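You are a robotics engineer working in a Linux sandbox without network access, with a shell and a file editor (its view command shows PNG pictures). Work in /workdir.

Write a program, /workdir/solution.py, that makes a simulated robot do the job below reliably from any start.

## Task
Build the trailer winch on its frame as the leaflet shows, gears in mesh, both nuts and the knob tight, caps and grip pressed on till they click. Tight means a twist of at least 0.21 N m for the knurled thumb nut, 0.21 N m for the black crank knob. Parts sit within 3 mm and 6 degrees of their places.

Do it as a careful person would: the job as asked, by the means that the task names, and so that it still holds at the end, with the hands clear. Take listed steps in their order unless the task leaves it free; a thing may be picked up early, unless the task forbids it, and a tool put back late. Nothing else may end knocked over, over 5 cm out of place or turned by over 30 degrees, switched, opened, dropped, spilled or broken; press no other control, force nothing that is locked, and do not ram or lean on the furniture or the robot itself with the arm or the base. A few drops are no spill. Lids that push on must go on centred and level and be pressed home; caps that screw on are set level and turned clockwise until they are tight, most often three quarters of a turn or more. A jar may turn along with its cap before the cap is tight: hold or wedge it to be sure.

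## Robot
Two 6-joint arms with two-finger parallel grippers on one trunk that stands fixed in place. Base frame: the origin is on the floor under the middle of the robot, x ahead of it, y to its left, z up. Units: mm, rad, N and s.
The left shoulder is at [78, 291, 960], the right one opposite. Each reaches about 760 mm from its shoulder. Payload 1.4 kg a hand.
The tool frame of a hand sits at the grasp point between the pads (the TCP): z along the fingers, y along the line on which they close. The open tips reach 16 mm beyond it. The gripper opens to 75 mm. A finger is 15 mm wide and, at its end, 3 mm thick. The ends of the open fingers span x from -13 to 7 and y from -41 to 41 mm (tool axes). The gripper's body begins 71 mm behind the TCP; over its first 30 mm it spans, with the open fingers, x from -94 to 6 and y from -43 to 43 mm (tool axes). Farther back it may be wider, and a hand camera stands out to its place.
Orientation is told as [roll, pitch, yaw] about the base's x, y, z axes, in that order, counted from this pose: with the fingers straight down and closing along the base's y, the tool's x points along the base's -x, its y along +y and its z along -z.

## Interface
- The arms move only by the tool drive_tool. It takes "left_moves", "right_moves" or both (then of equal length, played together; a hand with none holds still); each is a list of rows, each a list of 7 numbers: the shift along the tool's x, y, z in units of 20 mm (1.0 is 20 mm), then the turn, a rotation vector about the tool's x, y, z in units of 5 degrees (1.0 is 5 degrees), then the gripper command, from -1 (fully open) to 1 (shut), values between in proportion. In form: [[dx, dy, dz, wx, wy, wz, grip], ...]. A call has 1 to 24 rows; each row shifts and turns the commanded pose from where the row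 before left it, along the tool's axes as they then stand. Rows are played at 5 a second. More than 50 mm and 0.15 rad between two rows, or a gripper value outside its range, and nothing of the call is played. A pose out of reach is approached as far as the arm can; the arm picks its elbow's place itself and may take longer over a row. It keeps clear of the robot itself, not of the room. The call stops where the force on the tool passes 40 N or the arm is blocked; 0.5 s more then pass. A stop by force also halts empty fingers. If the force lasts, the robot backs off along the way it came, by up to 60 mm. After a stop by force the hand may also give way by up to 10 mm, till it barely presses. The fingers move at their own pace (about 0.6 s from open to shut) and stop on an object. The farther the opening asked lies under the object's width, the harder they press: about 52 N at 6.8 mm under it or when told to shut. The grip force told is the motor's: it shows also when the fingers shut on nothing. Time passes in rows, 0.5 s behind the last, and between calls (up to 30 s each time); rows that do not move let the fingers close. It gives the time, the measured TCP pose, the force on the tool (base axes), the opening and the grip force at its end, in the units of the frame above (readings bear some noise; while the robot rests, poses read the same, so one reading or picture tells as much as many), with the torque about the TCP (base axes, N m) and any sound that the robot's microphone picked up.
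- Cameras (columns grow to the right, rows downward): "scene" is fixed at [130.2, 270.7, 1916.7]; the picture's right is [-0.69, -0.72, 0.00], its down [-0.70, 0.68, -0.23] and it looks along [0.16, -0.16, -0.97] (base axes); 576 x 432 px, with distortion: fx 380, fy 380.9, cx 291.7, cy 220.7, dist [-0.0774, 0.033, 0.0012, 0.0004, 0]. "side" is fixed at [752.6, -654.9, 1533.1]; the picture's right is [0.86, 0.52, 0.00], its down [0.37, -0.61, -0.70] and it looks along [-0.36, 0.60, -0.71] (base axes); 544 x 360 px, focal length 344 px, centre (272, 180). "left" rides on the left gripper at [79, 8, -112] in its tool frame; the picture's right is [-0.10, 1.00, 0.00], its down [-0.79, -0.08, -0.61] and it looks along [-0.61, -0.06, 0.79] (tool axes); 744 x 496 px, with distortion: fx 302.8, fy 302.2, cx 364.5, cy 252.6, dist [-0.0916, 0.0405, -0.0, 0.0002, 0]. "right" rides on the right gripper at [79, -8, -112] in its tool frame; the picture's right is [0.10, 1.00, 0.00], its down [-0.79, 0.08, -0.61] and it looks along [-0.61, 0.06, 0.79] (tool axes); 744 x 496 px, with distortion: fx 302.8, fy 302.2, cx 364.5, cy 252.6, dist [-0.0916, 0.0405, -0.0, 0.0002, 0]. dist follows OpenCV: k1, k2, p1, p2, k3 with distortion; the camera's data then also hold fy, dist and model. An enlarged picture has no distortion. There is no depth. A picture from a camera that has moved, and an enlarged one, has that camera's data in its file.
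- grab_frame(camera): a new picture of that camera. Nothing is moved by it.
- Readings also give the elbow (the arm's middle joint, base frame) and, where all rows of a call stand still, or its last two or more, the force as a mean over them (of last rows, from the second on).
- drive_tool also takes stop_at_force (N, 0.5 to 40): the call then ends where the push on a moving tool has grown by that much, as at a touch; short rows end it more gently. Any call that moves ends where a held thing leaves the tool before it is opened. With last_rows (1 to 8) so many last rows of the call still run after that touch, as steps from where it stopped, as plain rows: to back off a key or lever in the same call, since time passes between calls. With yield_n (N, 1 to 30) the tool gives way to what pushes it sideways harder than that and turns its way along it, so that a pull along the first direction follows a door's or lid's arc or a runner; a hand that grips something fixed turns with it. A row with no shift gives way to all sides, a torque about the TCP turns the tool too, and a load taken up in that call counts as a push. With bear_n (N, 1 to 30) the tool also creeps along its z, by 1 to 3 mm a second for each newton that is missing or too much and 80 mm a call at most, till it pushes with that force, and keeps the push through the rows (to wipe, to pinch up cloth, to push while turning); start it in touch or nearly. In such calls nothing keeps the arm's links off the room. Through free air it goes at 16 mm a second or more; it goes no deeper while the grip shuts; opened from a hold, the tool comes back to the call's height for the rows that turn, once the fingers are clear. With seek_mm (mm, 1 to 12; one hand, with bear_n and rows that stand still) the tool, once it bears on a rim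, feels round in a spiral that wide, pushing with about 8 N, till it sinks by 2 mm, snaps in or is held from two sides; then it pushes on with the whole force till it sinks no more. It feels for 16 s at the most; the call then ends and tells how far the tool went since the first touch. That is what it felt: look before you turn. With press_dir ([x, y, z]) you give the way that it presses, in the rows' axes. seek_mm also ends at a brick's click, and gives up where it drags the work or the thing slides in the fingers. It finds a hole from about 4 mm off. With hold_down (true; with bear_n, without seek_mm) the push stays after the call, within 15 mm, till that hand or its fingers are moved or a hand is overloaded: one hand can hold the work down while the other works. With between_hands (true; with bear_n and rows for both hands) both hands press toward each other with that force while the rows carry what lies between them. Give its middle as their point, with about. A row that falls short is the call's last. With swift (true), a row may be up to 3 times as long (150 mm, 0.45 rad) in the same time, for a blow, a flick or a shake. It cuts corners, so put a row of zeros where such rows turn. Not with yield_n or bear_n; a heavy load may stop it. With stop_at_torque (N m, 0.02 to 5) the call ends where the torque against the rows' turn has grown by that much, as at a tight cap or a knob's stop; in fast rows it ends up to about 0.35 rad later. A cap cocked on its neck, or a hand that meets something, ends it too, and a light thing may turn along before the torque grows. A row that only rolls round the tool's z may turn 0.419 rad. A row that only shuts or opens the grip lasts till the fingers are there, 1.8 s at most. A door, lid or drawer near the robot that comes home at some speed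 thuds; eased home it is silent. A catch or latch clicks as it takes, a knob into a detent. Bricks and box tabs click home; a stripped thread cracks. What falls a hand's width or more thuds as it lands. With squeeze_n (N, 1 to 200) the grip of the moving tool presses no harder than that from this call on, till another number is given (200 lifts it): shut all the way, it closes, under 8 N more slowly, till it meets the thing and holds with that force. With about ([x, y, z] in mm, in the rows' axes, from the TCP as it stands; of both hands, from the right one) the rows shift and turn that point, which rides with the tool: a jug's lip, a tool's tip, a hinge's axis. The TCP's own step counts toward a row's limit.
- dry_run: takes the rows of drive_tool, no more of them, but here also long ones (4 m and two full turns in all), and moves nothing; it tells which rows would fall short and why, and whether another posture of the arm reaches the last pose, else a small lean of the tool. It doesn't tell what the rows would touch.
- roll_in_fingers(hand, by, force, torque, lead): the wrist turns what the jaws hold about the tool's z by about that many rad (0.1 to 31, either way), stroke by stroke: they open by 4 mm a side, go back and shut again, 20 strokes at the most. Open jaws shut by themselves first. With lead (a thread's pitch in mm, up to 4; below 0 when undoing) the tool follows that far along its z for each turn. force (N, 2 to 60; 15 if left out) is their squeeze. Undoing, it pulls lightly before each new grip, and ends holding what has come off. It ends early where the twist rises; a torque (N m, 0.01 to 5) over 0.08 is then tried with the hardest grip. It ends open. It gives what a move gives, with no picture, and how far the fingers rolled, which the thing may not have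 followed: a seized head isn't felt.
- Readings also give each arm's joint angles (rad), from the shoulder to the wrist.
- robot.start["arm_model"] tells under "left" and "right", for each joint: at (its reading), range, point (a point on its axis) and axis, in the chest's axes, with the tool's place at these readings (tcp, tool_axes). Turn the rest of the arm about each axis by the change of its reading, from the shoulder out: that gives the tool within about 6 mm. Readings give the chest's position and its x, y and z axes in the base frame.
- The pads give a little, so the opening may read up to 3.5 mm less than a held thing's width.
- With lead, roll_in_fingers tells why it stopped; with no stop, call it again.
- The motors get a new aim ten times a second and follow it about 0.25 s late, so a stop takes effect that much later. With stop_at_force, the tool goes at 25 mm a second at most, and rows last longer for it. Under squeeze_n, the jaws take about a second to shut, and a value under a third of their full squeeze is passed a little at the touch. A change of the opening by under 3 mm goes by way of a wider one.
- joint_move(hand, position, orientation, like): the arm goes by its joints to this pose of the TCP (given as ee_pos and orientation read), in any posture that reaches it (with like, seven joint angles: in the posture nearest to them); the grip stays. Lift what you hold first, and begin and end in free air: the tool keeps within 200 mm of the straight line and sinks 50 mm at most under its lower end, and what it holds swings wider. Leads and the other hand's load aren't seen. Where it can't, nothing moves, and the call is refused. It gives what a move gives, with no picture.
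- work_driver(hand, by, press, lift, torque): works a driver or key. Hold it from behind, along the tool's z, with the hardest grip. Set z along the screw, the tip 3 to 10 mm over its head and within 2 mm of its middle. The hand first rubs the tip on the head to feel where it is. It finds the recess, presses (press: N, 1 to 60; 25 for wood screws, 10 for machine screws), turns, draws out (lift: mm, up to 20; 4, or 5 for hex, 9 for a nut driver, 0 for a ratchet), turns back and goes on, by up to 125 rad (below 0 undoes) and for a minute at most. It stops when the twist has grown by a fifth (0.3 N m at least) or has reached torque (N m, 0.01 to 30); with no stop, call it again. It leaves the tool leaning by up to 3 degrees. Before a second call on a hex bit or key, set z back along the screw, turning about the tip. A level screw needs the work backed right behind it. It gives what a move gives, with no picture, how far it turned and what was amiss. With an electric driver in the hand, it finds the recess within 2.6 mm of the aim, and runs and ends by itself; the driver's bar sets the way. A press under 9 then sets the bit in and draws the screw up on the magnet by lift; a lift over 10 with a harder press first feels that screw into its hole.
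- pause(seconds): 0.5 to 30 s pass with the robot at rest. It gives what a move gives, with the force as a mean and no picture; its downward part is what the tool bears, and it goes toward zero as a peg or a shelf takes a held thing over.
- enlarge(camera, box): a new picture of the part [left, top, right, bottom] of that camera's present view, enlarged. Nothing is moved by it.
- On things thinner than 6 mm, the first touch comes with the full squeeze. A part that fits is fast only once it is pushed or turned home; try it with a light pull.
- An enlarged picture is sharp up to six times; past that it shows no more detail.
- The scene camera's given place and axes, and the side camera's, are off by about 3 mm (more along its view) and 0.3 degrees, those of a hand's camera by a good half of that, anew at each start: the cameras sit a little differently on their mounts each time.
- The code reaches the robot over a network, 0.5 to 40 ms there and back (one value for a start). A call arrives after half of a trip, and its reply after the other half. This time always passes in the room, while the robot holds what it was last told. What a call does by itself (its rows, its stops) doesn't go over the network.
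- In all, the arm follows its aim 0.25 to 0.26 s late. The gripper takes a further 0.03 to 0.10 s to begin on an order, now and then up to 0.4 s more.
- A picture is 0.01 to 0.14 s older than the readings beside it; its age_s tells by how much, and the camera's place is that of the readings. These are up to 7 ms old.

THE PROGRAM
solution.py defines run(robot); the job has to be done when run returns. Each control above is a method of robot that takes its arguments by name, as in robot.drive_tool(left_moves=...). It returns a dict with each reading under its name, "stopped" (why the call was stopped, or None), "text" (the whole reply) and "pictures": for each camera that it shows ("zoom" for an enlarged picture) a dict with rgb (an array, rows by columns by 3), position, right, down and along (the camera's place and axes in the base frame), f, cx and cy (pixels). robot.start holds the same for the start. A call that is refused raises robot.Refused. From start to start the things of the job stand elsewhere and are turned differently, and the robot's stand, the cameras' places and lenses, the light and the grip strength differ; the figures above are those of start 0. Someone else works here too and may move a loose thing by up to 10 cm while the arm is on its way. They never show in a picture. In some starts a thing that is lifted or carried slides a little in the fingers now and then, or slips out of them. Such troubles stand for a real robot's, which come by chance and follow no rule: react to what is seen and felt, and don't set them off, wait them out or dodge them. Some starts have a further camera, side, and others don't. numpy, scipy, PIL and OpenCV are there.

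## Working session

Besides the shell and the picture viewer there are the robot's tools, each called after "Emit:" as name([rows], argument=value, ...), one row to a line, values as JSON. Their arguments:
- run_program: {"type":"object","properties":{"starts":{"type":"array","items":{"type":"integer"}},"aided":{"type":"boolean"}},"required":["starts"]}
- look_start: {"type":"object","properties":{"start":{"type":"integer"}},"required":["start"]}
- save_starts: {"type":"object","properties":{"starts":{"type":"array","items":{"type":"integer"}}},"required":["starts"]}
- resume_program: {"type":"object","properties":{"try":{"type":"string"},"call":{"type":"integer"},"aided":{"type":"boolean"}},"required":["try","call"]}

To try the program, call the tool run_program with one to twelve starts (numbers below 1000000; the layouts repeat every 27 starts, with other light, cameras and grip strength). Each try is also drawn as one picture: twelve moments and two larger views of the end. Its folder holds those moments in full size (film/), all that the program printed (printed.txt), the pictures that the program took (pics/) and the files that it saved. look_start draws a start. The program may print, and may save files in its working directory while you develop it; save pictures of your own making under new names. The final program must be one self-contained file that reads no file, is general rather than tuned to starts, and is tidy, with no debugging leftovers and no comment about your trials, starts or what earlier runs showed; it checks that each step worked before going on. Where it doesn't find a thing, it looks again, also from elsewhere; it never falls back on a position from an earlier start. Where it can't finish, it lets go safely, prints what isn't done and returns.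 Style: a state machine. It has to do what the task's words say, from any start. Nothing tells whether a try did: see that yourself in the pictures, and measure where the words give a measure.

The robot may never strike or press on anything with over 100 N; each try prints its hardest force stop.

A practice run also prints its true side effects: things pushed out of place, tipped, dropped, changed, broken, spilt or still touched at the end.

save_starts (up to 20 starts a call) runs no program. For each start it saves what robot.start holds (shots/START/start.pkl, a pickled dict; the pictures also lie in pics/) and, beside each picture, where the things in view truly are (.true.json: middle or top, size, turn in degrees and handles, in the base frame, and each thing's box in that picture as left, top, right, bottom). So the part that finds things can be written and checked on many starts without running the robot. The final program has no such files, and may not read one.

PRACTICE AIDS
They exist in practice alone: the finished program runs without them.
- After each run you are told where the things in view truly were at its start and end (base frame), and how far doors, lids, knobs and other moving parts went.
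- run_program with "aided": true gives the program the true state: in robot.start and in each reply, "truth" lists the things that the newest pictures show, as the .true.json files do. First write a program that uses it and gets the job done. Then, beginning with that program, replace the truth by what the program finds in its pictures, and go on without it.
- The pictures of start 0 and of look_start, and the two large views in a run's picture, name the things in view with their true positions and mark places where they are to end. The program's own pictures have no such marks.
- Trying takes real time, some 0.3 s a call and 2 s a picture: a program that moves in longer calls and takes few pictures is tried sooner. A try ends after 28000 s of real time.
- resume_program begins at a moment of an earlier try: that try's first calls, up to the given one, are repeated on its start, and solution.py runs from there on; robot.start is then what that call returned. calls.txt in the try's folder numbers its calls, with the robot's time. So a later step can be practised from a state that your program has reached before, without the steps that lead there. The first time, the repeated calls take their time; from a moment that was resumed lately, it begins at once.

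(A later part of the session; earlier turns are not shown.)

```bash
cd /workdir && cat src/i_routes.py src/d_vision.py; sed -n 1,200p src/b_shapes.py
```

```text
from h_scene import *


# ------------------------------------------------------ clearance and routes

def skin(shape, stride):
    """Points all over a shape's solids."""
    def ticks(low, high):
        return np.linspace(low, high, int((high - low) / stride) + 2)

    points = []
    for box in shape.boxes:
        grid = np.array(list(itertools.product(*map(ticks, box[:3], box[3:]))))
        points.append(grid[np.any((grid == box[:3]) | (grid == box[3:]), 1)])
    for x, y, radius, foot, top in shape.rods:
        rim = polar(radius, ticks(0, 2 * np.pi * radius) / radius, (x, y))
        points.append([(*p, z) for p in rim for z in ticks(foot, top)])
    return np.vstack(points)


def finger_skin():
    points = []
    for z in (16, 12, 8, 3, -3, -10, -17, -25, -33, -42, -52, -66):
        back, thick = (np.interp(-z, -FINGER[:, 0], FINGER[:, k]) for k in (1, 2))
        for x in np.linspace(back, 7, int((7 - back) / 7) + 3):
            points += [(x, y, z) for y in np.linspace(0, thick, 2 + int(thick / 8) * (x in (back, 7)))]
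    return np.array(points)


FINGER_SKIN = finger_skin()
PALM_SKIN = skin(SHAPES["palm"], 11)
# The joint that each ball rides on (6 is the tool), its centre there, and its radius.
ARM_BALLS = np.array([
    *((1, 0, 0, z, 52) for z in range(60, 241, 60)),
    *((2, 0, 0, z, 52) for z in range(0, 251, 50)), (3, -66, 0, 80, 38), (5, 0, 0, 0, 42),
    (5, 0, 0, 50, 40), *((6, x, y, -72, 26) for x in (-78, -12) for y in (-46, 0, 46)),
    (6, 86, 0, -123, 30), (6, 40, 0, -115, 26), *((6, x, y, z, 22) for x, z in ((-22, -30), (0, 0))
                                                  for y in (-28, 28))])
ARMS_APART = 15.0
PARKED = np.array([1.5, 0.05, 1.68, 1.4, 0, 0])


@functools.cache
def part_skin(kind):
    return skin(SHAPES[kind], 8)


def gripper_skin(width):
    finger = FINGER_SKIN + (0, width / 2, 0)
    return np.vstack([finger, finger * (1, -1, 1), PALM_SKIN])


def clearance(points, things, horizon=40.0):
    """The least distance between the points and the things, if it is under the horizon."""
    least = horizon
    for thing in things:
        local = apply(inv(thing.pose), points)
        low, high = thing.shape.bounds
        reach = max(least, 0)
        near = local[np.all((local > low - reach) & (local < high + reach), 1)]
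        if len(near):
            least = min(least, thing.shape.distance(near).min())
    return least


def balls(frames):
    """Balls, as centre and radius, that hold the forearm, the wrist and the gripper."""
    joints = frames[ARM_BALLS[:, 0]]
    centres = np.einsum("nij,nj->ni", joints[:, :3, :3], ARM_BALLS[:, 1:4]) + joints[:, :3, 3]
    return np.c_[centres, ARM_BALLS[:, 4]]


def gap_between(a, b):
    return (cdist(a[:, :3], b[:, :3]) - a[:, 3:] - b[:, 3]).min()


def swept(arm, path):
    """The balls that the arm fills on its way: truly, and, far aside, as the robot reckons."""
    aside = raised(arm.foot, 5000)
    return np.vstack([balls(frames) for q in path for frames in (arm.frames(q), aside @ chain(q))])


def partner_balls(arm):
    other = arm.partner
    out = swept(other, [other.q])
    if other.held:
        load = apply(other.held.pose, part_skin(other.held.kind))[::5]
        out = np.vstack([out, np.c_[load, np.zeros(len(load))]])
    return out


def column(arm, tool, height):
    """The joints along the way straight up from a pose."""
    count = int(height / 25) + 1
    path = [arm.solve_near(raised(tool, height * k / count), EASY_ELBOW) for k in range(1, count + 1)]
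    return [q for q in path if q is not None] if height else []


def sweep(a, b):
    """Joint angles from one posture to another, in rows that start and end gently."""
    frames = [chain(q)[-1] for q in np.linspace(a, b, 5)]
    steps = np.array([step_of(inv(p) @ q) for p, q in itertools.pairwise(frames)])
    count = int(4 * max(norm(steps[:, :3]).max() / 38, norm(steps[:, 3:]).max() / 0.13)) + 1
    shares = (np.arange(count + 1) + 0.5).clip(max=count) / count
    return list(a + (b - a) * shares[:, None])


def plan_route(scene, arm, goal):
    """A way up, across and down to these joint angles."""
    cloud = gripper_skin(max(arm.width, arm.opening))[::3]
    if arm.held:
        cloud = np.vstack([cloud, apply(arm.held.local, part_skin(arm.held.kind))])
    things = scene.obstacles(arm.held)
    start, end = arm.pose, arm.frames(goal)[-1]

    def room(q):
        points = apply(arm.frames(q)[-1], cloud)
        return min(clearance(points, things), points[:, 2].min() - BENCH_Z)

    choices = []
    for level in (0, *range(810, 1100, 35)):
        up = [arm.q, *column(arm, start, max(level - start[2, 3], 0))]
        down = [goal, *column(arm, end, max(level - end[2, 3], 0))]
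        across = sweep(up[-1], down[-1])
        checked = np.linspace(up[-1], down[-1], 2 * len(across))
        wanted = min(22.0, 4 + norm(start[:3, 3] - end[:3, 3]) / 4 + 100 * norm(goal - arm.q))
        choices.append((min(map(room, checked)), up[1:] + across + down[-2::-1]))
        if choices[-1][0] >= wanted:
            break
    note("  route", arm.hand, np.round([c[0] for c in choices]))
    return max(choices, key=lambda choice: choice[0])[1]


def parked(arm):
    return PARKED * (arm.side, 1, 1, 1, 1, 1)


def make_way(scene, arm, keep_off):
    """Draws the arm back toward its parking place until it is clear of these balls."""
    if gap_between(swept(arm, [arm.q]), keep_off) > ARMS_APART:
        return
    other = partner_balls(arm)
    away = unit((arm.at - arm.partner.at) * (1, 1, 0))
    if gap_between(swept(arm, plan_route(scene, arm, parked(arm))), other) < 5:
        arm.slide(shifted(arm.pose, 50 * away + 30 * UP), 25)
    path = plan_route(scene, arm, parked(arm))
    clear = [gap_between(swept(arm, [q]), keep_off) > ARMS_APART + 20 for q in path[:-1]] + [True]
    note("  make way", arm.hand, clear.index(True) + 1, "of", len(path))
    arm.follow(path[:clear.index(True) + 1])


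def travel(scene, arm, goal, then=()):
    """Takes the arm to these joint angles; the other one makes way for that and for what follows."""
    arm.anchor()
    path = plan_route(scene, arm, goal)
    make_way(scene, arm.partner, swept(arm, [*path, *then]))
    arm.follow(path)
from c_parts import *


# ------------------------------------------------------------------ vision

# Ranges of log(red / green), log(green / blue) and log(brightness), less the bench's.
COLOURS = {
    "bench": [((-0.04, 0.035), (-0.055, 0.035), (-3, 0.3))],
    "white": [((0.01, 0.14), (-0.18, 0.03), (0.1, 3))],
    "black": [((0.08, 0.22), (-0.38, -0.08), (-3, 0.15))],
    "steel": [((0.04, 0.22), (-0.38, -0.05), (-3, 3))],
    "red": [((0.38, 1.3), (-0.2, 0.05), (-3, 3))],
    "blue": [((-0.5, 0.0), (-0.9, -0.3), (-3, 3))],
    "yellow": [((0.04, 0.33), (0.35, 1.1), (-3, 3))],
    "wood": [((0.2, 0.33), (0.12, 0.26), (-3, 3))],
    "brass": [((0.02, 0.55), (0.2, 0.55), (-3, 3)), ((0.0, 0.35), (-0.18, 0.45), (0.22, 3))],
}


class View:
    """A picture with its lens, and the pose that its camera is believed to have."""

    def __init__(self, picture):
        self.rgb = np.asarray(picture["rgb"], np.float32)
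        self.size = np.array(self.rgb.shape[1::-1])
        self.focal = np.array([picture["f"], picture.get("fy", picture["f"])])
        self.centre = np.array([picture["cx"], picture["cy"]]) - 0.5
        self.dist = np.array(picture.get("dist", np.zeros(5)), float)
        u, _, v = np.linalg.svd(np.array([picture[k] for k in ("right", "down", "along")]).T)
        self.camera = pose(picture["position"], u @ v)
        self._grain = {}

    def shrink(self, share):
        size = np.rint(self.size * min(share, 1)).astype(int)
        self.rgb = cv2.resize(self.rgb, size, interpolation=cv2.INTER_AREA)
        self.focal = self.focal * size / self.size
        self.centre = (self.centre + 0.5) * size / self.size - 0.5
        self.size = size

    def pixels(self, points):
        return self.lens(apply(inv(self.camera), points))

    def lens(self, local):
        xy = local[..., :2] / np.maximum(local[..., 2:], 1.0)
        if self.dist.any():
            k1, k2, p1, p2, k3 = self.dist
            x, y = xy[..., 0], xy[..., 1]
            r2 = np.minimum(x * x + y * y, 9)
            gain = 1 + r2 * (k1 + r2 * (k2 + r2 * k3))
            xy = np.stack([x * gain + 2 * p1 * x * y + p2 * (r2 + 2 * x * x),
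                           y * gain + p1 * (r2 + 2 * y * y) + 2 * p2 * x * y], -1)
        return xy * self.focal + self.centre

    def ground(self, pixels, z):
        """Where the rays through these pixels of an undistorted picture reach that height."""
        xy = (np.asarray(pixels, float) - self.centre) / self.focal
        rays = np.concatenate([xy, np.ones_like(xy[..., :1])], -1) @ self.camera[:3, :3].T
        return self.camera[:3, 3] + rays * (z - self.camera[2, 3]) / rays[..., 2:]

    def inside(self, pixels, margin=4):
        return np.all((pixels >= margin) & (pixels <= self.size - 1 - margin), -1)

    def sample(self, pixels, image=None):
        grid = np.asarray(pixels, np.float32).reshape(len(pixels), -1, 2)
        out = cv2.remap(self.rgb if image is None else image, grid, None,
                        cv2.INTER_LINEAR, borderMode=cv2.BORDER_REPLICATE)
        return out.reshape(*pixels.shape[:-1], -1)

    def tones(self):
        red, green, blue = np.log(cv2.blur(self.rgb, (3, 3)) + 8).transpose(2, 0, 1)
        tones = np.dstack([red - green, green - blue, (red + green + blue) / 3])
        few = tones[::4, ::4].reshape(-1, 3)
        bench = (few[:, 0] < 0.02) & (few[:, 1] > 0.02) & (few[:, 1] - few[:, 0] > 0.1)
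        return tones - np.median(few[bench] if bench.any() else few, 0)

    @staticmethod
    def likeness(tones, colour):
        """How much these tones are of that colour, from 0 to 1."""
        beyond = [functools.reduce(np.maximum, (np.maximum(low - tones[..., i], tones[..., i] - high)
                                                for i, (low, high) in enumerate(box)))
                  for box in COLOURS[colour]]
        return np.clip(1 - np.min(beyond, 0) / 0.03, 0, 1)

    def colour_match(self, thing):
        return np.mean([
            self.likeness(self.sample(self.pixels(apply(thing.pose, points)), self.tones),
                          colour).mean() for colour, points in thing.shape.patches] or [1])

    def edge_field(self):
        """Sharp edges at each pixel, as cos and sin of the doubled angle; shadows are soft."""
        field = sharp = 0
        for channel in cv2.split(cv2.GaussianBlur(self.rgb, (0, 0), 0.9)):
            gx, gy = (cv2.Sobel(channel, -1, *order, scale=0.125) for order in ((1, 0), (0, 1)))
            field += np.dstack([gx * gx - gy * gy, 2 * gx * gy])
            sharp += sum(g * (g - 1.15 * cv2.GaussianBlur(g, (0, 0), 2.5)) for g in (gx, gy))
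        sharp = np.maximum(sharp, 0)
        peak = cv2.dilate(sharp, np.ones((3, 3), np.uint8))
        return unit(field) * (sharp / (peak + 12.0))[..., None]

    def grain(self, blur):
        if blur not in self._grain:
            self._grain[blur] = cv2.GaussianBlur(self.edge_field, (0, 0), blur) * (0.6 + 0.7 * blur)
        return self._grain[blur]

    def edges_of(self, things, others=(), gap=3.0):
        """The things' edges that show in this picture: points, directions and owners."""
        eye = self.camera[:3, 3]
        found = [(np.zeros((0, 3)), np.zeros((0, 3)), np.zeros(0, int))]
        for index, thing in enumerate(things):
            points, ways = thing.shape.edges_from(apply(inv(thing.pose), eye))
            points, ways = apply(thing.pose, points), ways @ thing.pose[:3, :3].T
            at = self.pixels(points)
            keep = self.inside(at) & ((points - eye) @ self.camera[:3, 2] > 25)
            run = norm(self.pixels(points + ways * thing.shape.spacing) - at) * keep
            keep &= np.diff(np.floor(np.cumsum(run) / gap), prepend=0) > 0
            found.append((points[keep], ways[keep], np.full(keep.sum(), index)))
        points, ways, owner = (np.concatenate(part) for part in zip(*found))
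        for index, thing in enumerate([*things, *(t for t in others if t not in things)]):
            back = inv(thing.pose)
            keep = ~thing.shape.hides(apply(back, points), apply(back, eye), -0.3)
            points, ways, owner = points[keep], ways[keep], owner[keep]
        return points, ways, owner

    def normals(self, points, ways):
        at = self.pixels(points)
        along = unit(self.pixels(points + ways * 0.2) - at)
        return at, along[..., ::-1] * (1, -1)

    def support(self, points, ways, blur=0.8):
        """How well the picture bears out each edge point, from -1 to 1."""
        at, n = self.normals(points, ways)
        field = self.sample(at, self.grain(blur))
        agree = field[..., 0] * (n[..., 0] ** 2 - n[..., 1] ** 2) + field[..., 1] * 2 * n.prod(-1)
        return np.minimum(agree, 1) * self.inside(at, 1)

    def backing(self, thing, others=(), blur=0.8):
        points, ways, _ = self.edges_of([thing], others)
        return self.support(points, ways, blur).mean() if len(points) > 8 else 0.0

    def crossings(self, at, normal, reach):
        """Offset of the likeliest edge across each point, and how sure that is."""
        steps = np.arange(-reach - 2, reach + 2.1, 0.5)
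        line = at[:, None] + normal[:, None] * steps[:, None]
        along = normal[:, None, ::-1] * (1, -1)
        profile = sum(self.sample(line + along * k) for k in (-1.2, 0, 1.2)) / 3
        slope = norm(profile[:, 3:] - profile[:, :-3])
        left, middle, right = slope[:, :-2], slope[:, 1:-1], slope[:, 2:]
        bend = np.minimum(left - 2 * middle + right, -1e-3)
        offset = steps[2:-3] + 0.25 + np.clip(0.25 * (left - right) / bend, -0.25, 0.25)
        merit = np.where((middle >= left) & (middle > right), middle, 0)
        choice = np.argmax(merit ** 0.7 * np.exp(-1.2 * (offset / reach) ** 2), 1)
        rows = np.arange(len(at))
        strength = merit[rows, choice]
        return offset[rows, choice], strength ** 2 / (strength ** 2 + 14.0 ** 2)


@dataclass
class Fit:
    step: np.ndarray      # moves the edges, in the pivot's axes, onto the picture's
    spread: np.ndarray    # the covariance that is left
    support: float


def edge_slopes(view, points, ways, pivot):
    """How many pixels each edge point moves across its edge with a motion about the pivot."""
    at, normal = view.normals(points, ways)
    probes = np.diag([0.01] * 3 + [1e-4] * 3)
    return np.stack([np.sum((view.pixels(apply(pivot @ nudge(d) @ inv(pivot), points)) - at)
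                            * normal, 1) / d.max() for d in probes], 1)


def search(view, points, ways, pivot, doubt):
    """The motion about the pivot, within the doubt, that lays the edges best on the picture."""
    thin = np.s_[::len(points) // 200 + 1]
    points, ways = points[thin], ways[thin]
    root = np.linalg.cholesky(doubt)
    _, sizes, modes = np.linalg.svd(edge_slopes(view, points, ways, pivot) @ root, False)
    sizes = np.maximum(sizes / np.sqrt(len(points)), 1e-6)
    stride = 1.2
    while np.prod(2 * np.rint(3 * sizes / stride) + 1) > 5000:
        stride *= 1.2
    counts = np.rint(3 * sizes / stride)
    tries = np.array(list(itertools.product(*(np.arange(-n, n + 1) for n in counts))))
    tries = tries * stride / sizes
    local, local_ways = apply(inv(pivot), points), ways @ pivot[:3, :3]
    while True:
        steps = tries @ modes @ root.T
        axes = (pivot[:3, :3] @ Rotation.from_rotvec(steps[:, 3:]).as_matrix()).transpose(0, 2, 1)
        support = view.support(local @ axes + apply(pivot, steps[:, None, :3]),
                               local_ways @ axes, max(round(0.7 * stride), 0.8)).mean(1)
        order = np.argsort(0.003 * np.sum(tries ** 2, 1) - support)[:40]
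        if stride < 1.3:
            return steps[order[0]]
        stride /= 2
        splits = [(-1, 1) if size > stride / 4 else (0,) for size in sizes]
        offsets = np.array(list(itertools.product(*splits))) * stride / sizes / 2
        tries = (tries[order, None] + offsets).reshape(-1, 6)


def align(view, points, ways, pivot, doubt, step, reaches=(4, 3, 2, 2)):
    """Refines a motion about the pivot that moves the edges, as one body, onto the picture's."""
    prior = np.linalg.inv(doubt)

    def moved():
        motion = pivot @ nudge(step) @ inv(pivot)
        return apply(motion, points), ways @ motion[:3, :3].T

    for reach in reaches:
        at, normal = view.normals(*moved())
        offset, sure = view.crossings(at, normal, reach)
        sure = sure * view.inside(at, 2)
        slopes = edge_slopes(view, *moved(), pivot @ pose(step[:3]))
        change = np.zeros(6)
        for scale in (0.6, 0.35, 0.25, 0.25):
            rest = (offset - slopes @ change) / (scale * reach)
            weighted = slopes.T * sure / (1 + rest ** 2 / 2) ** 2
            information = weighted @ slopes + prior
            change = np.linalg.solve(information, weighted @ offset - prior @ step)
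        step = step + change
    return Fit(step, np.linalg.inv(information), float(view.support(*moved()).mean()))
from a_geometry import *


# ------------------------------------------------------------------ shapes

def polar(radii, angles, at=(0, 0)):
    return np.stack([radii * np.cos(angles), radii * np.sin(angles)], -1) + at


def circle(radius, at=(0, 0)):
    return polar(radius, np.arange(0, 360, 4) * DEG, at)


def hexagon(across):
    return polar(across / np.sqrt(3), np.arange(30, 390, 60) * DEG)


def rounded(length, width, radius=0.0, at=(0, 0)):
    x, y = length / 2 - radius, width / 2 - radius
    arc = np.linspace(0, 90, 9 if radius else 1)
    return np.vstack([polar(radius, (arc + 90 * i) * DEG, corner) for i, corner
                      in enumerate([(x, y), (-x, y), (-x, -y), (x, -y)])]) + at


def gear(count, tip, root, widths, phase=0.0):
    flank = list(zip(widths, (tip, (tip + root) / 2, root)))
    return toothed(count, [(-w, r) for w, r in flank[::-1]] + flank, phase)


def lobed(radius, depth):
    angles = np.arange(0, 360, 3) * DEG
    return polar(radius - depth * (1 - np.sin(5 * angles)) / 2, angles)


def toothed(count, profile, phase=0.0):
    """An outline that repeats a profile of (share of the pitch, radius)."""
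    share, radii = np.array(profile).T
    angles = (np.arange(count)[:, None] + share).ravel() * 2 * np.pi / count
    return polar(np.tile(radii, count), angles + phase)


class Shape:
    """The edges that a camera sees on a thing, and the solids that it fills."""

    def __init__(self, spacing=0.7):
        self.spacing = spacing
        self.rims = np.zeros((0, 4, 3))   # point, direction, normals of the two faces
        self.flanks = np.zeros((0, 4))    # point on a rod's axis, radius
        self.rods = np.zeros((0, 5))      # x, y, radius, foot, top
        self.boxes = np.zeros((0, 6))     # low corner, high corner
        self.hulls = []                   # planes of convex bodies that only hide things
        self.patches = []                 # colour, points on a top face that has it

    def rim(self, outline, z, face=1):
        """A level edge round an anticlockwise outline, on a top (1) or an underside (-1)."""
        corners = np.c_[outline, np.full(len(outline), z)]
        legs = np.roll(corners, -1, 0) - corners
        run = np.r_[0, np.cumsum(norm(legs))]
        at = np.arange(self.spacing / 2, run[-1], self.spacing)
        leg = np.searchsorted(run, at) - 1
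        way = unit(legs)[leg]
        new = [corners[leg] + way * (at - run[leg])[:, None], way,
               np.cross(way, UP), np.tile(face * UP, (len(at), 1))]
        self.rims = np.vstack([self.rims, np.stack(new, 1)])
        return self

    def wire(self, *corners):
        for a, b in itertools.pairwise(np.array(corners, float)):
            points = np.linspace(a, b, int(norm(b - a) / self.spacing) + 3)[1:-1]
            self.rims = np.vstack([self.rims, [[p, unit(b - a), UP, -UP] for p in points]])
        return self

    def prism(self, outline, foot, top):
        walls = np.cross(unit(np.c_[np.roll(outline, -1, 0) - outline, 0 * outline[:, 0]]), UP)
        for corner, before, after in zip(outline, np.roll(walls, 1, 0), walls):
            if np.cross(before, after)[2] > 0 and before @ after < 0.6:
                self.rims = np.vstack([self.rims, [
                    [(*corner, z), UP, before, after]
                    for z in np.arange(foot + 0.8, top - 0.8, self.spacing)]])
        return self.rim(outline, foot, -1).rim(outline, top)

    def holes(self, z, *radii, at=(0, 0)):
        for radius in radii:
            self.rim(circle(radius, at), z)
        return self

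    def paint(self, colour, outline, z):
        self.patches.append((colour, np.c_[outline, np.full(len(outline), z)][::3]))
        return self

    def flank(self, radius, foot, top, at=(0, 0)):
        new = [(*at, z, radius) for z in np.arange(foot + 0.8, top - 0.8, self.spacing)]
        self.flanks = np.vstack([self.flanks, *new])
        return self

    def core(self, radius, foot, top, at=(0, 0)):
        self.rods = np.vstack([self.rods, (*at, radius, foot, top)])
        return self

    def rod(self, radius, foot, top, at=(0, 0)):
        self.prism(circle(radius, at), foot, top)
        return self.flank(radius, foot, top, at).core(radius, foot, top, at)

    def pin(self, radius, foot, top, end, taper, at=(0, 0)):
        """A rod that narrows to the radius `end` over its last `taper` mm."""
        self.rim(circle(radius, at), foot, -1).rim(circle(end, at), top)
        self.flank(radius, foot, top - taper, at).core(radius, foot, top - taper, at)
        return self.core(end, top - taper - 1, top, at)

    def box(self, low, high):
        self.boxes = np.vstack([self.boxes, (*low, *high)])
        return self

    def hull(self, corners):
        self.hulls.append(np.unique(ConvexHull(corners).equations.round(4), axis=0))
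        return self

    def slab(self, length, width, radius, foot, top, at=(0, 0)):
        self.prism(rounded(length, width, radius, at), foot, top)
        for half in {(length / 2, width / 2 - radius), (length / 2 - radius, width / 2)}:
            self.box((*np.subtract(at, half), foot), (*np.add(at, half), top))
        return self

    def bounds(self):
        x, y, r, foot, top = self.rods.T
        solids = np.vstack([self.boxes, np.c_[x - r, y - r, foot, x + r, y + r, top]])
        return np.array([solids[:, :3].min(0), solids[:, 3:].max(0)])

    @property
    def height(self):
        return self.bounds[1, 2]

    def edges_from(self, eye):
        """Points and directions of all edges, with the rods' flanks as seen from there."""
        centre, radius = self.flanks[:, :3], self.flanks[:, 3:]
        away = (eye - centre) * (1, 1, 0)
        share = np.minimum(radius / np.maximum(norm(away), 1e-6)[:, None], 1)
        base = centre + unit(away) * radius * share
        side = np.cross(UP, unit(away)) * radius * np.sqrt(1 - share ** 2)
        facing = np.sum(self.rims[:, 2:] * (eye - self.rims[:, :1]), 2).max(1) > 0
        return (np.vstack([self.rims[facing, 0], base + side, base - side]),
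                np.vstack([self.rims[facing, 1], np.tile(UP, (2 * len(base), 1))]))

    def hides(self, points, eye, margin):
        """Which points lie behind the solids, these grown by the margin."""
        ray = eye - points
        ray[np.abs(ray) < 1e-6] = 1e-6
        hidden = np.zeros(len(points), bool)
        flat = np.sum(ray[:, :2] ** 2, 1)
        for x, y, radius, foot, top in self.rods:
            a = (foot - margin - points[:, 2]) / ray[:, 2]
            b = (top + margin - points[:, 2]) / ray[:, 2]
            enter, leave = np.maximum(np.minimum(a, b), 0), np.minimum(np.maximum(a, b), 1)
            off = points[:, :2] - (x, y)
            near = np.clip(-np.sum(off * ray[:, :2], 1) / flat, enter, leave)
            hidden |= (enter < leave) & (norm(off + ray[:, :2] * near[:, None]) < radius + margin)
        for box in self.boxes:
            a, b = (box[:3] - margin - points) / ray, (box[3:] + margin - points) / ray
            enter = np.maximum(np.minimum(a, b).max(1), 0)
            hidden |= enter < np.minimum(np.maximum(a, b).min(1), 1)
        for planes in self.hulls:
            rate = ray @ planes[:, :3].T
            cut = -(points @ planes[:, :3].T + planes[:, 3] - 0.5) / rate
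            hidden |= np.where(rate < 0, cut, 0).max(1).clip(0) < np.where(rate > 0, cut, 1).min(1)
        return hidden

    def distance(self, points):
        """How far each point lies outside the solids."""
        best = np.full(len(points), np.inf)
        for x, y, radius, foot, top in self.rods:
            out = np.c_[norm(points[:, :2] - (x, y)) - radius,
                        np.maximum(foot - points[:, 2], points[:, 2] - top)]
            best = np.minimum(best, norm(np.maximum(out, 0)) + np.minimum(out.max(1), 0))
        for box in self.boxes:
            out = np.maximum(box[:3] - points, points - box[3:])
            best = np.minimum(best, norm(np.maximum(out, 0)) + np.minimum(out.max(1), 0))
        return best
```

```bash
cd /workdir && cat src/f_tracker.py dev/u6.py dev/ed.py dev/rp.py
```

```text
from e_survey import *


# ----------------------------------------------------------------- tracker

class Tracker:
    """One Kalman filter over the arms' errors, the cameras' mounts and the things' poses.

    Each of these has a pose, a carrier that it rides on, slopes() and correct(step).
    """

    def __init__(self):
        self.slots = {}
        self.doubt = np.zeros((0, 0))

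    def enter(self, node, doubt):
        """Starts on something new, or afresh on something known."""
        if node not in self.slots:
            self.slots[node] = np.arange(len(doubt)) + len(self.doubt)
            self.doubt = block_diag(self.doubt, doubt)
        self.fade(self.slots[node], 0.0, doubt)

    def fade(self, slot, kept, doubt):
        self.doubt[slot] *= kept
        self.doubt[:, slot] *= kept
        self.doubt[np.ix_(slot, slot)] += doubt

    def loosen(self, node, doubt):
        self.fade(self.slots[node], 1.0, doubt)

    def slopes(self, node, seen_from, pivot):
        """How the node moves against the other one with each unknown, in the pivot's axes."""
        out = np.zeros((6, len(self.doubt)))
        for link, sign in ((node, 1), (seen_from, -1)):
            while link is not None:
                out[:, self.slots[link]] += sign * link.slopes()
                link = link.carrier
        return adjoint(inv(pivot)) @ out

    def expect(self, slopes):
        return slopes @ self.doubt @ slopes.T

    def accept(self, slopes, step, before, after):
        """Takes in that a quantity is off by that step, its doubt falling from before to after."""
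        gain = np.linalg.solve(before, slopes @ self.doubt).T
        self.doubt = self.doubt - gain @ (before - after) @ gain.T
        self.doubt = (self.doubt + self.doubt.T) / 2
        change = gain @ step
        for node, slot in self.slots.items():
            node.correct(change[slot])

    def measure(self, slopes, surprise, noise):
        before = self.expect(slopes) + noise / 2
        gain = before @ np.linalg.inv(before + noise / 2)
        self.accept(slopes, gain @ surprise, before, before - gain @ before)

    def hand_over(self, thing, carrier, place=None):
        """From now on the thing rides on that carrier, where it is or at a new place."""
        place = thing.pose if place is None else place
        change = np.eye(len(self.doubt))
        change[self.slots[thing]] = self.slopes(thing, carrier, place)
        self.doubt = change @ self.doubt @ change.T
        thing.local = place if carrier is None else inv(carrier.pose) @ place
        thing.carrier = carrier
from rp import *
W,H=900,150; rows=[]
for name in sys.argv[2:]:
    r=Run(name); b=r.state(0); ims=[]
    for arm in b.scene.arms:
        hand=arm.hand; cmd=arm.command; im=np.full((H,W,3),255,np.uint8); X=lambda c:int(c*W/1600)
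        for v in(-5,0,5): cv2.line(im,(0,75-v*8),(W,75-v*8),(200,200,200))
        for c in range(0,1600,100): cv2.putText(im,str(c),(X(c),148),0,.3,(0,0,0))
        cv2.putText(im,name+hand,(2,12),0,.4,(0,0,0))
        for c in range(1,len(r.L)+1):
            n,k,rep=r.call(c)
            if n=='joint_move' and k['hand']==hand: cmd=pose(k['position'],Rotation.from_euler('xyz',k['orientation']).as_matrix()@FINGERS_DOWN); cv2.line(im,(X(c),0),(X(c),H),(0,0,0))
            if n!='drive_tool': continue
            arm.read(rep)
            if hand+'_moves' in k:
                for row in k[hand+'_moves']: cmd=cmd@nudge(row[:6]*np.repeat([20,5*DEG],3))
                R=np.array(k[hand+'_moves'])
                if 'stop_at_torque' in k: cv2.circle(im,(X(c),135),1,(200,0,200),-1)
                if len(R)==11 and R[4,:6]@R[5,:6]<0:
                    for v,col in zip(arm.reading[:3,3]-cmd[:3,3],((0,0,255),(0,160,0),(255,0,0))): cv2.circle(im,(X(c),int(75-8*v)),1,col,-1)
            if rep['stopped']: cmd=arm.reading
        ims.append(im)
    rows.append(np.hstack(ims))
cv2.imwrite('/workdir/view/'+sys.argv[1],np.vstack(rows))
def sub(p,*pairs):
    p=__import__('os').path.join('/workdir',p); s=open(p).read()
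    for a,b in pairs:
        assert a in s,(p,a)
        s=s.replace(a,b)
    open(p,'w').write(s)
def cut(p,a,b,new):
    p=__import__('os').path.join('/workdir',p); s=open(p).read(); i=s.index(a); j=s.index(b,i) if b else len(s)
    open(p,'w').write(s[:i]+new+s[j:])
"""Replay helpers: pictures of a run by call number."""
import sys; sys.path[:0]=['/workdir/src','/workdir/dev']
import pickle,glob,json,hook,a_geometry
a_geometry.note=lambda *a:None; a_geometry.show=lambda *a:None
from n_main import *
from PIL import Image
class Run:
    def __init__(s,name,first=0):
        s.dir='/workdir/runs/'+name; s.L=pickle.load(open(s.dir+'/log.pkl','rb')); s.first=first
        J=sorted((f for f in glob.glob(s.dir+'/pics/*.json') if 'true' not in f and '/000_' not in f),key=lambda f:int(f.split('/')[-1].split('_')[0]))
        s.files=dict(zip([i+1+first for i,(n,k,r) in enumerate(s.L) if n in('enlarge','grab_frame')],J))
    def call(s,c): return s.L[c-1-s.first]
    def pic(s,c):
        d=json.load(open(s.files[c])); d['rgb']=np.array(Image.open(s.files[c][:-4]+'png').convert('RGB')); return d
    def state(s,c): return hook.load(s.dir+'/ck/%04d.pkl'%c)[0]
    def view(s,scene,c):
        arm=scene.arms[s.call(c)[1]['camera']=='right']; v=View(s.pic(c)); arm.observe(v.camera@inv(arm.mount)); v.eye,v.mount=arm.eye,arm.mount
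        for k in range(c,s.first,-1):
            if 'left_ee_pos' in s.call(k)[2]: arm.width=s.call(k)[2][arm.hand+'_grip_width']; arm.partner.read(s.call(k)[2]); break
        v.screens=[t for t in scene.screens() if t.kind!='palm' or norm(t.at-arm.at)>1]; return arm,scene.aimed(v)
```

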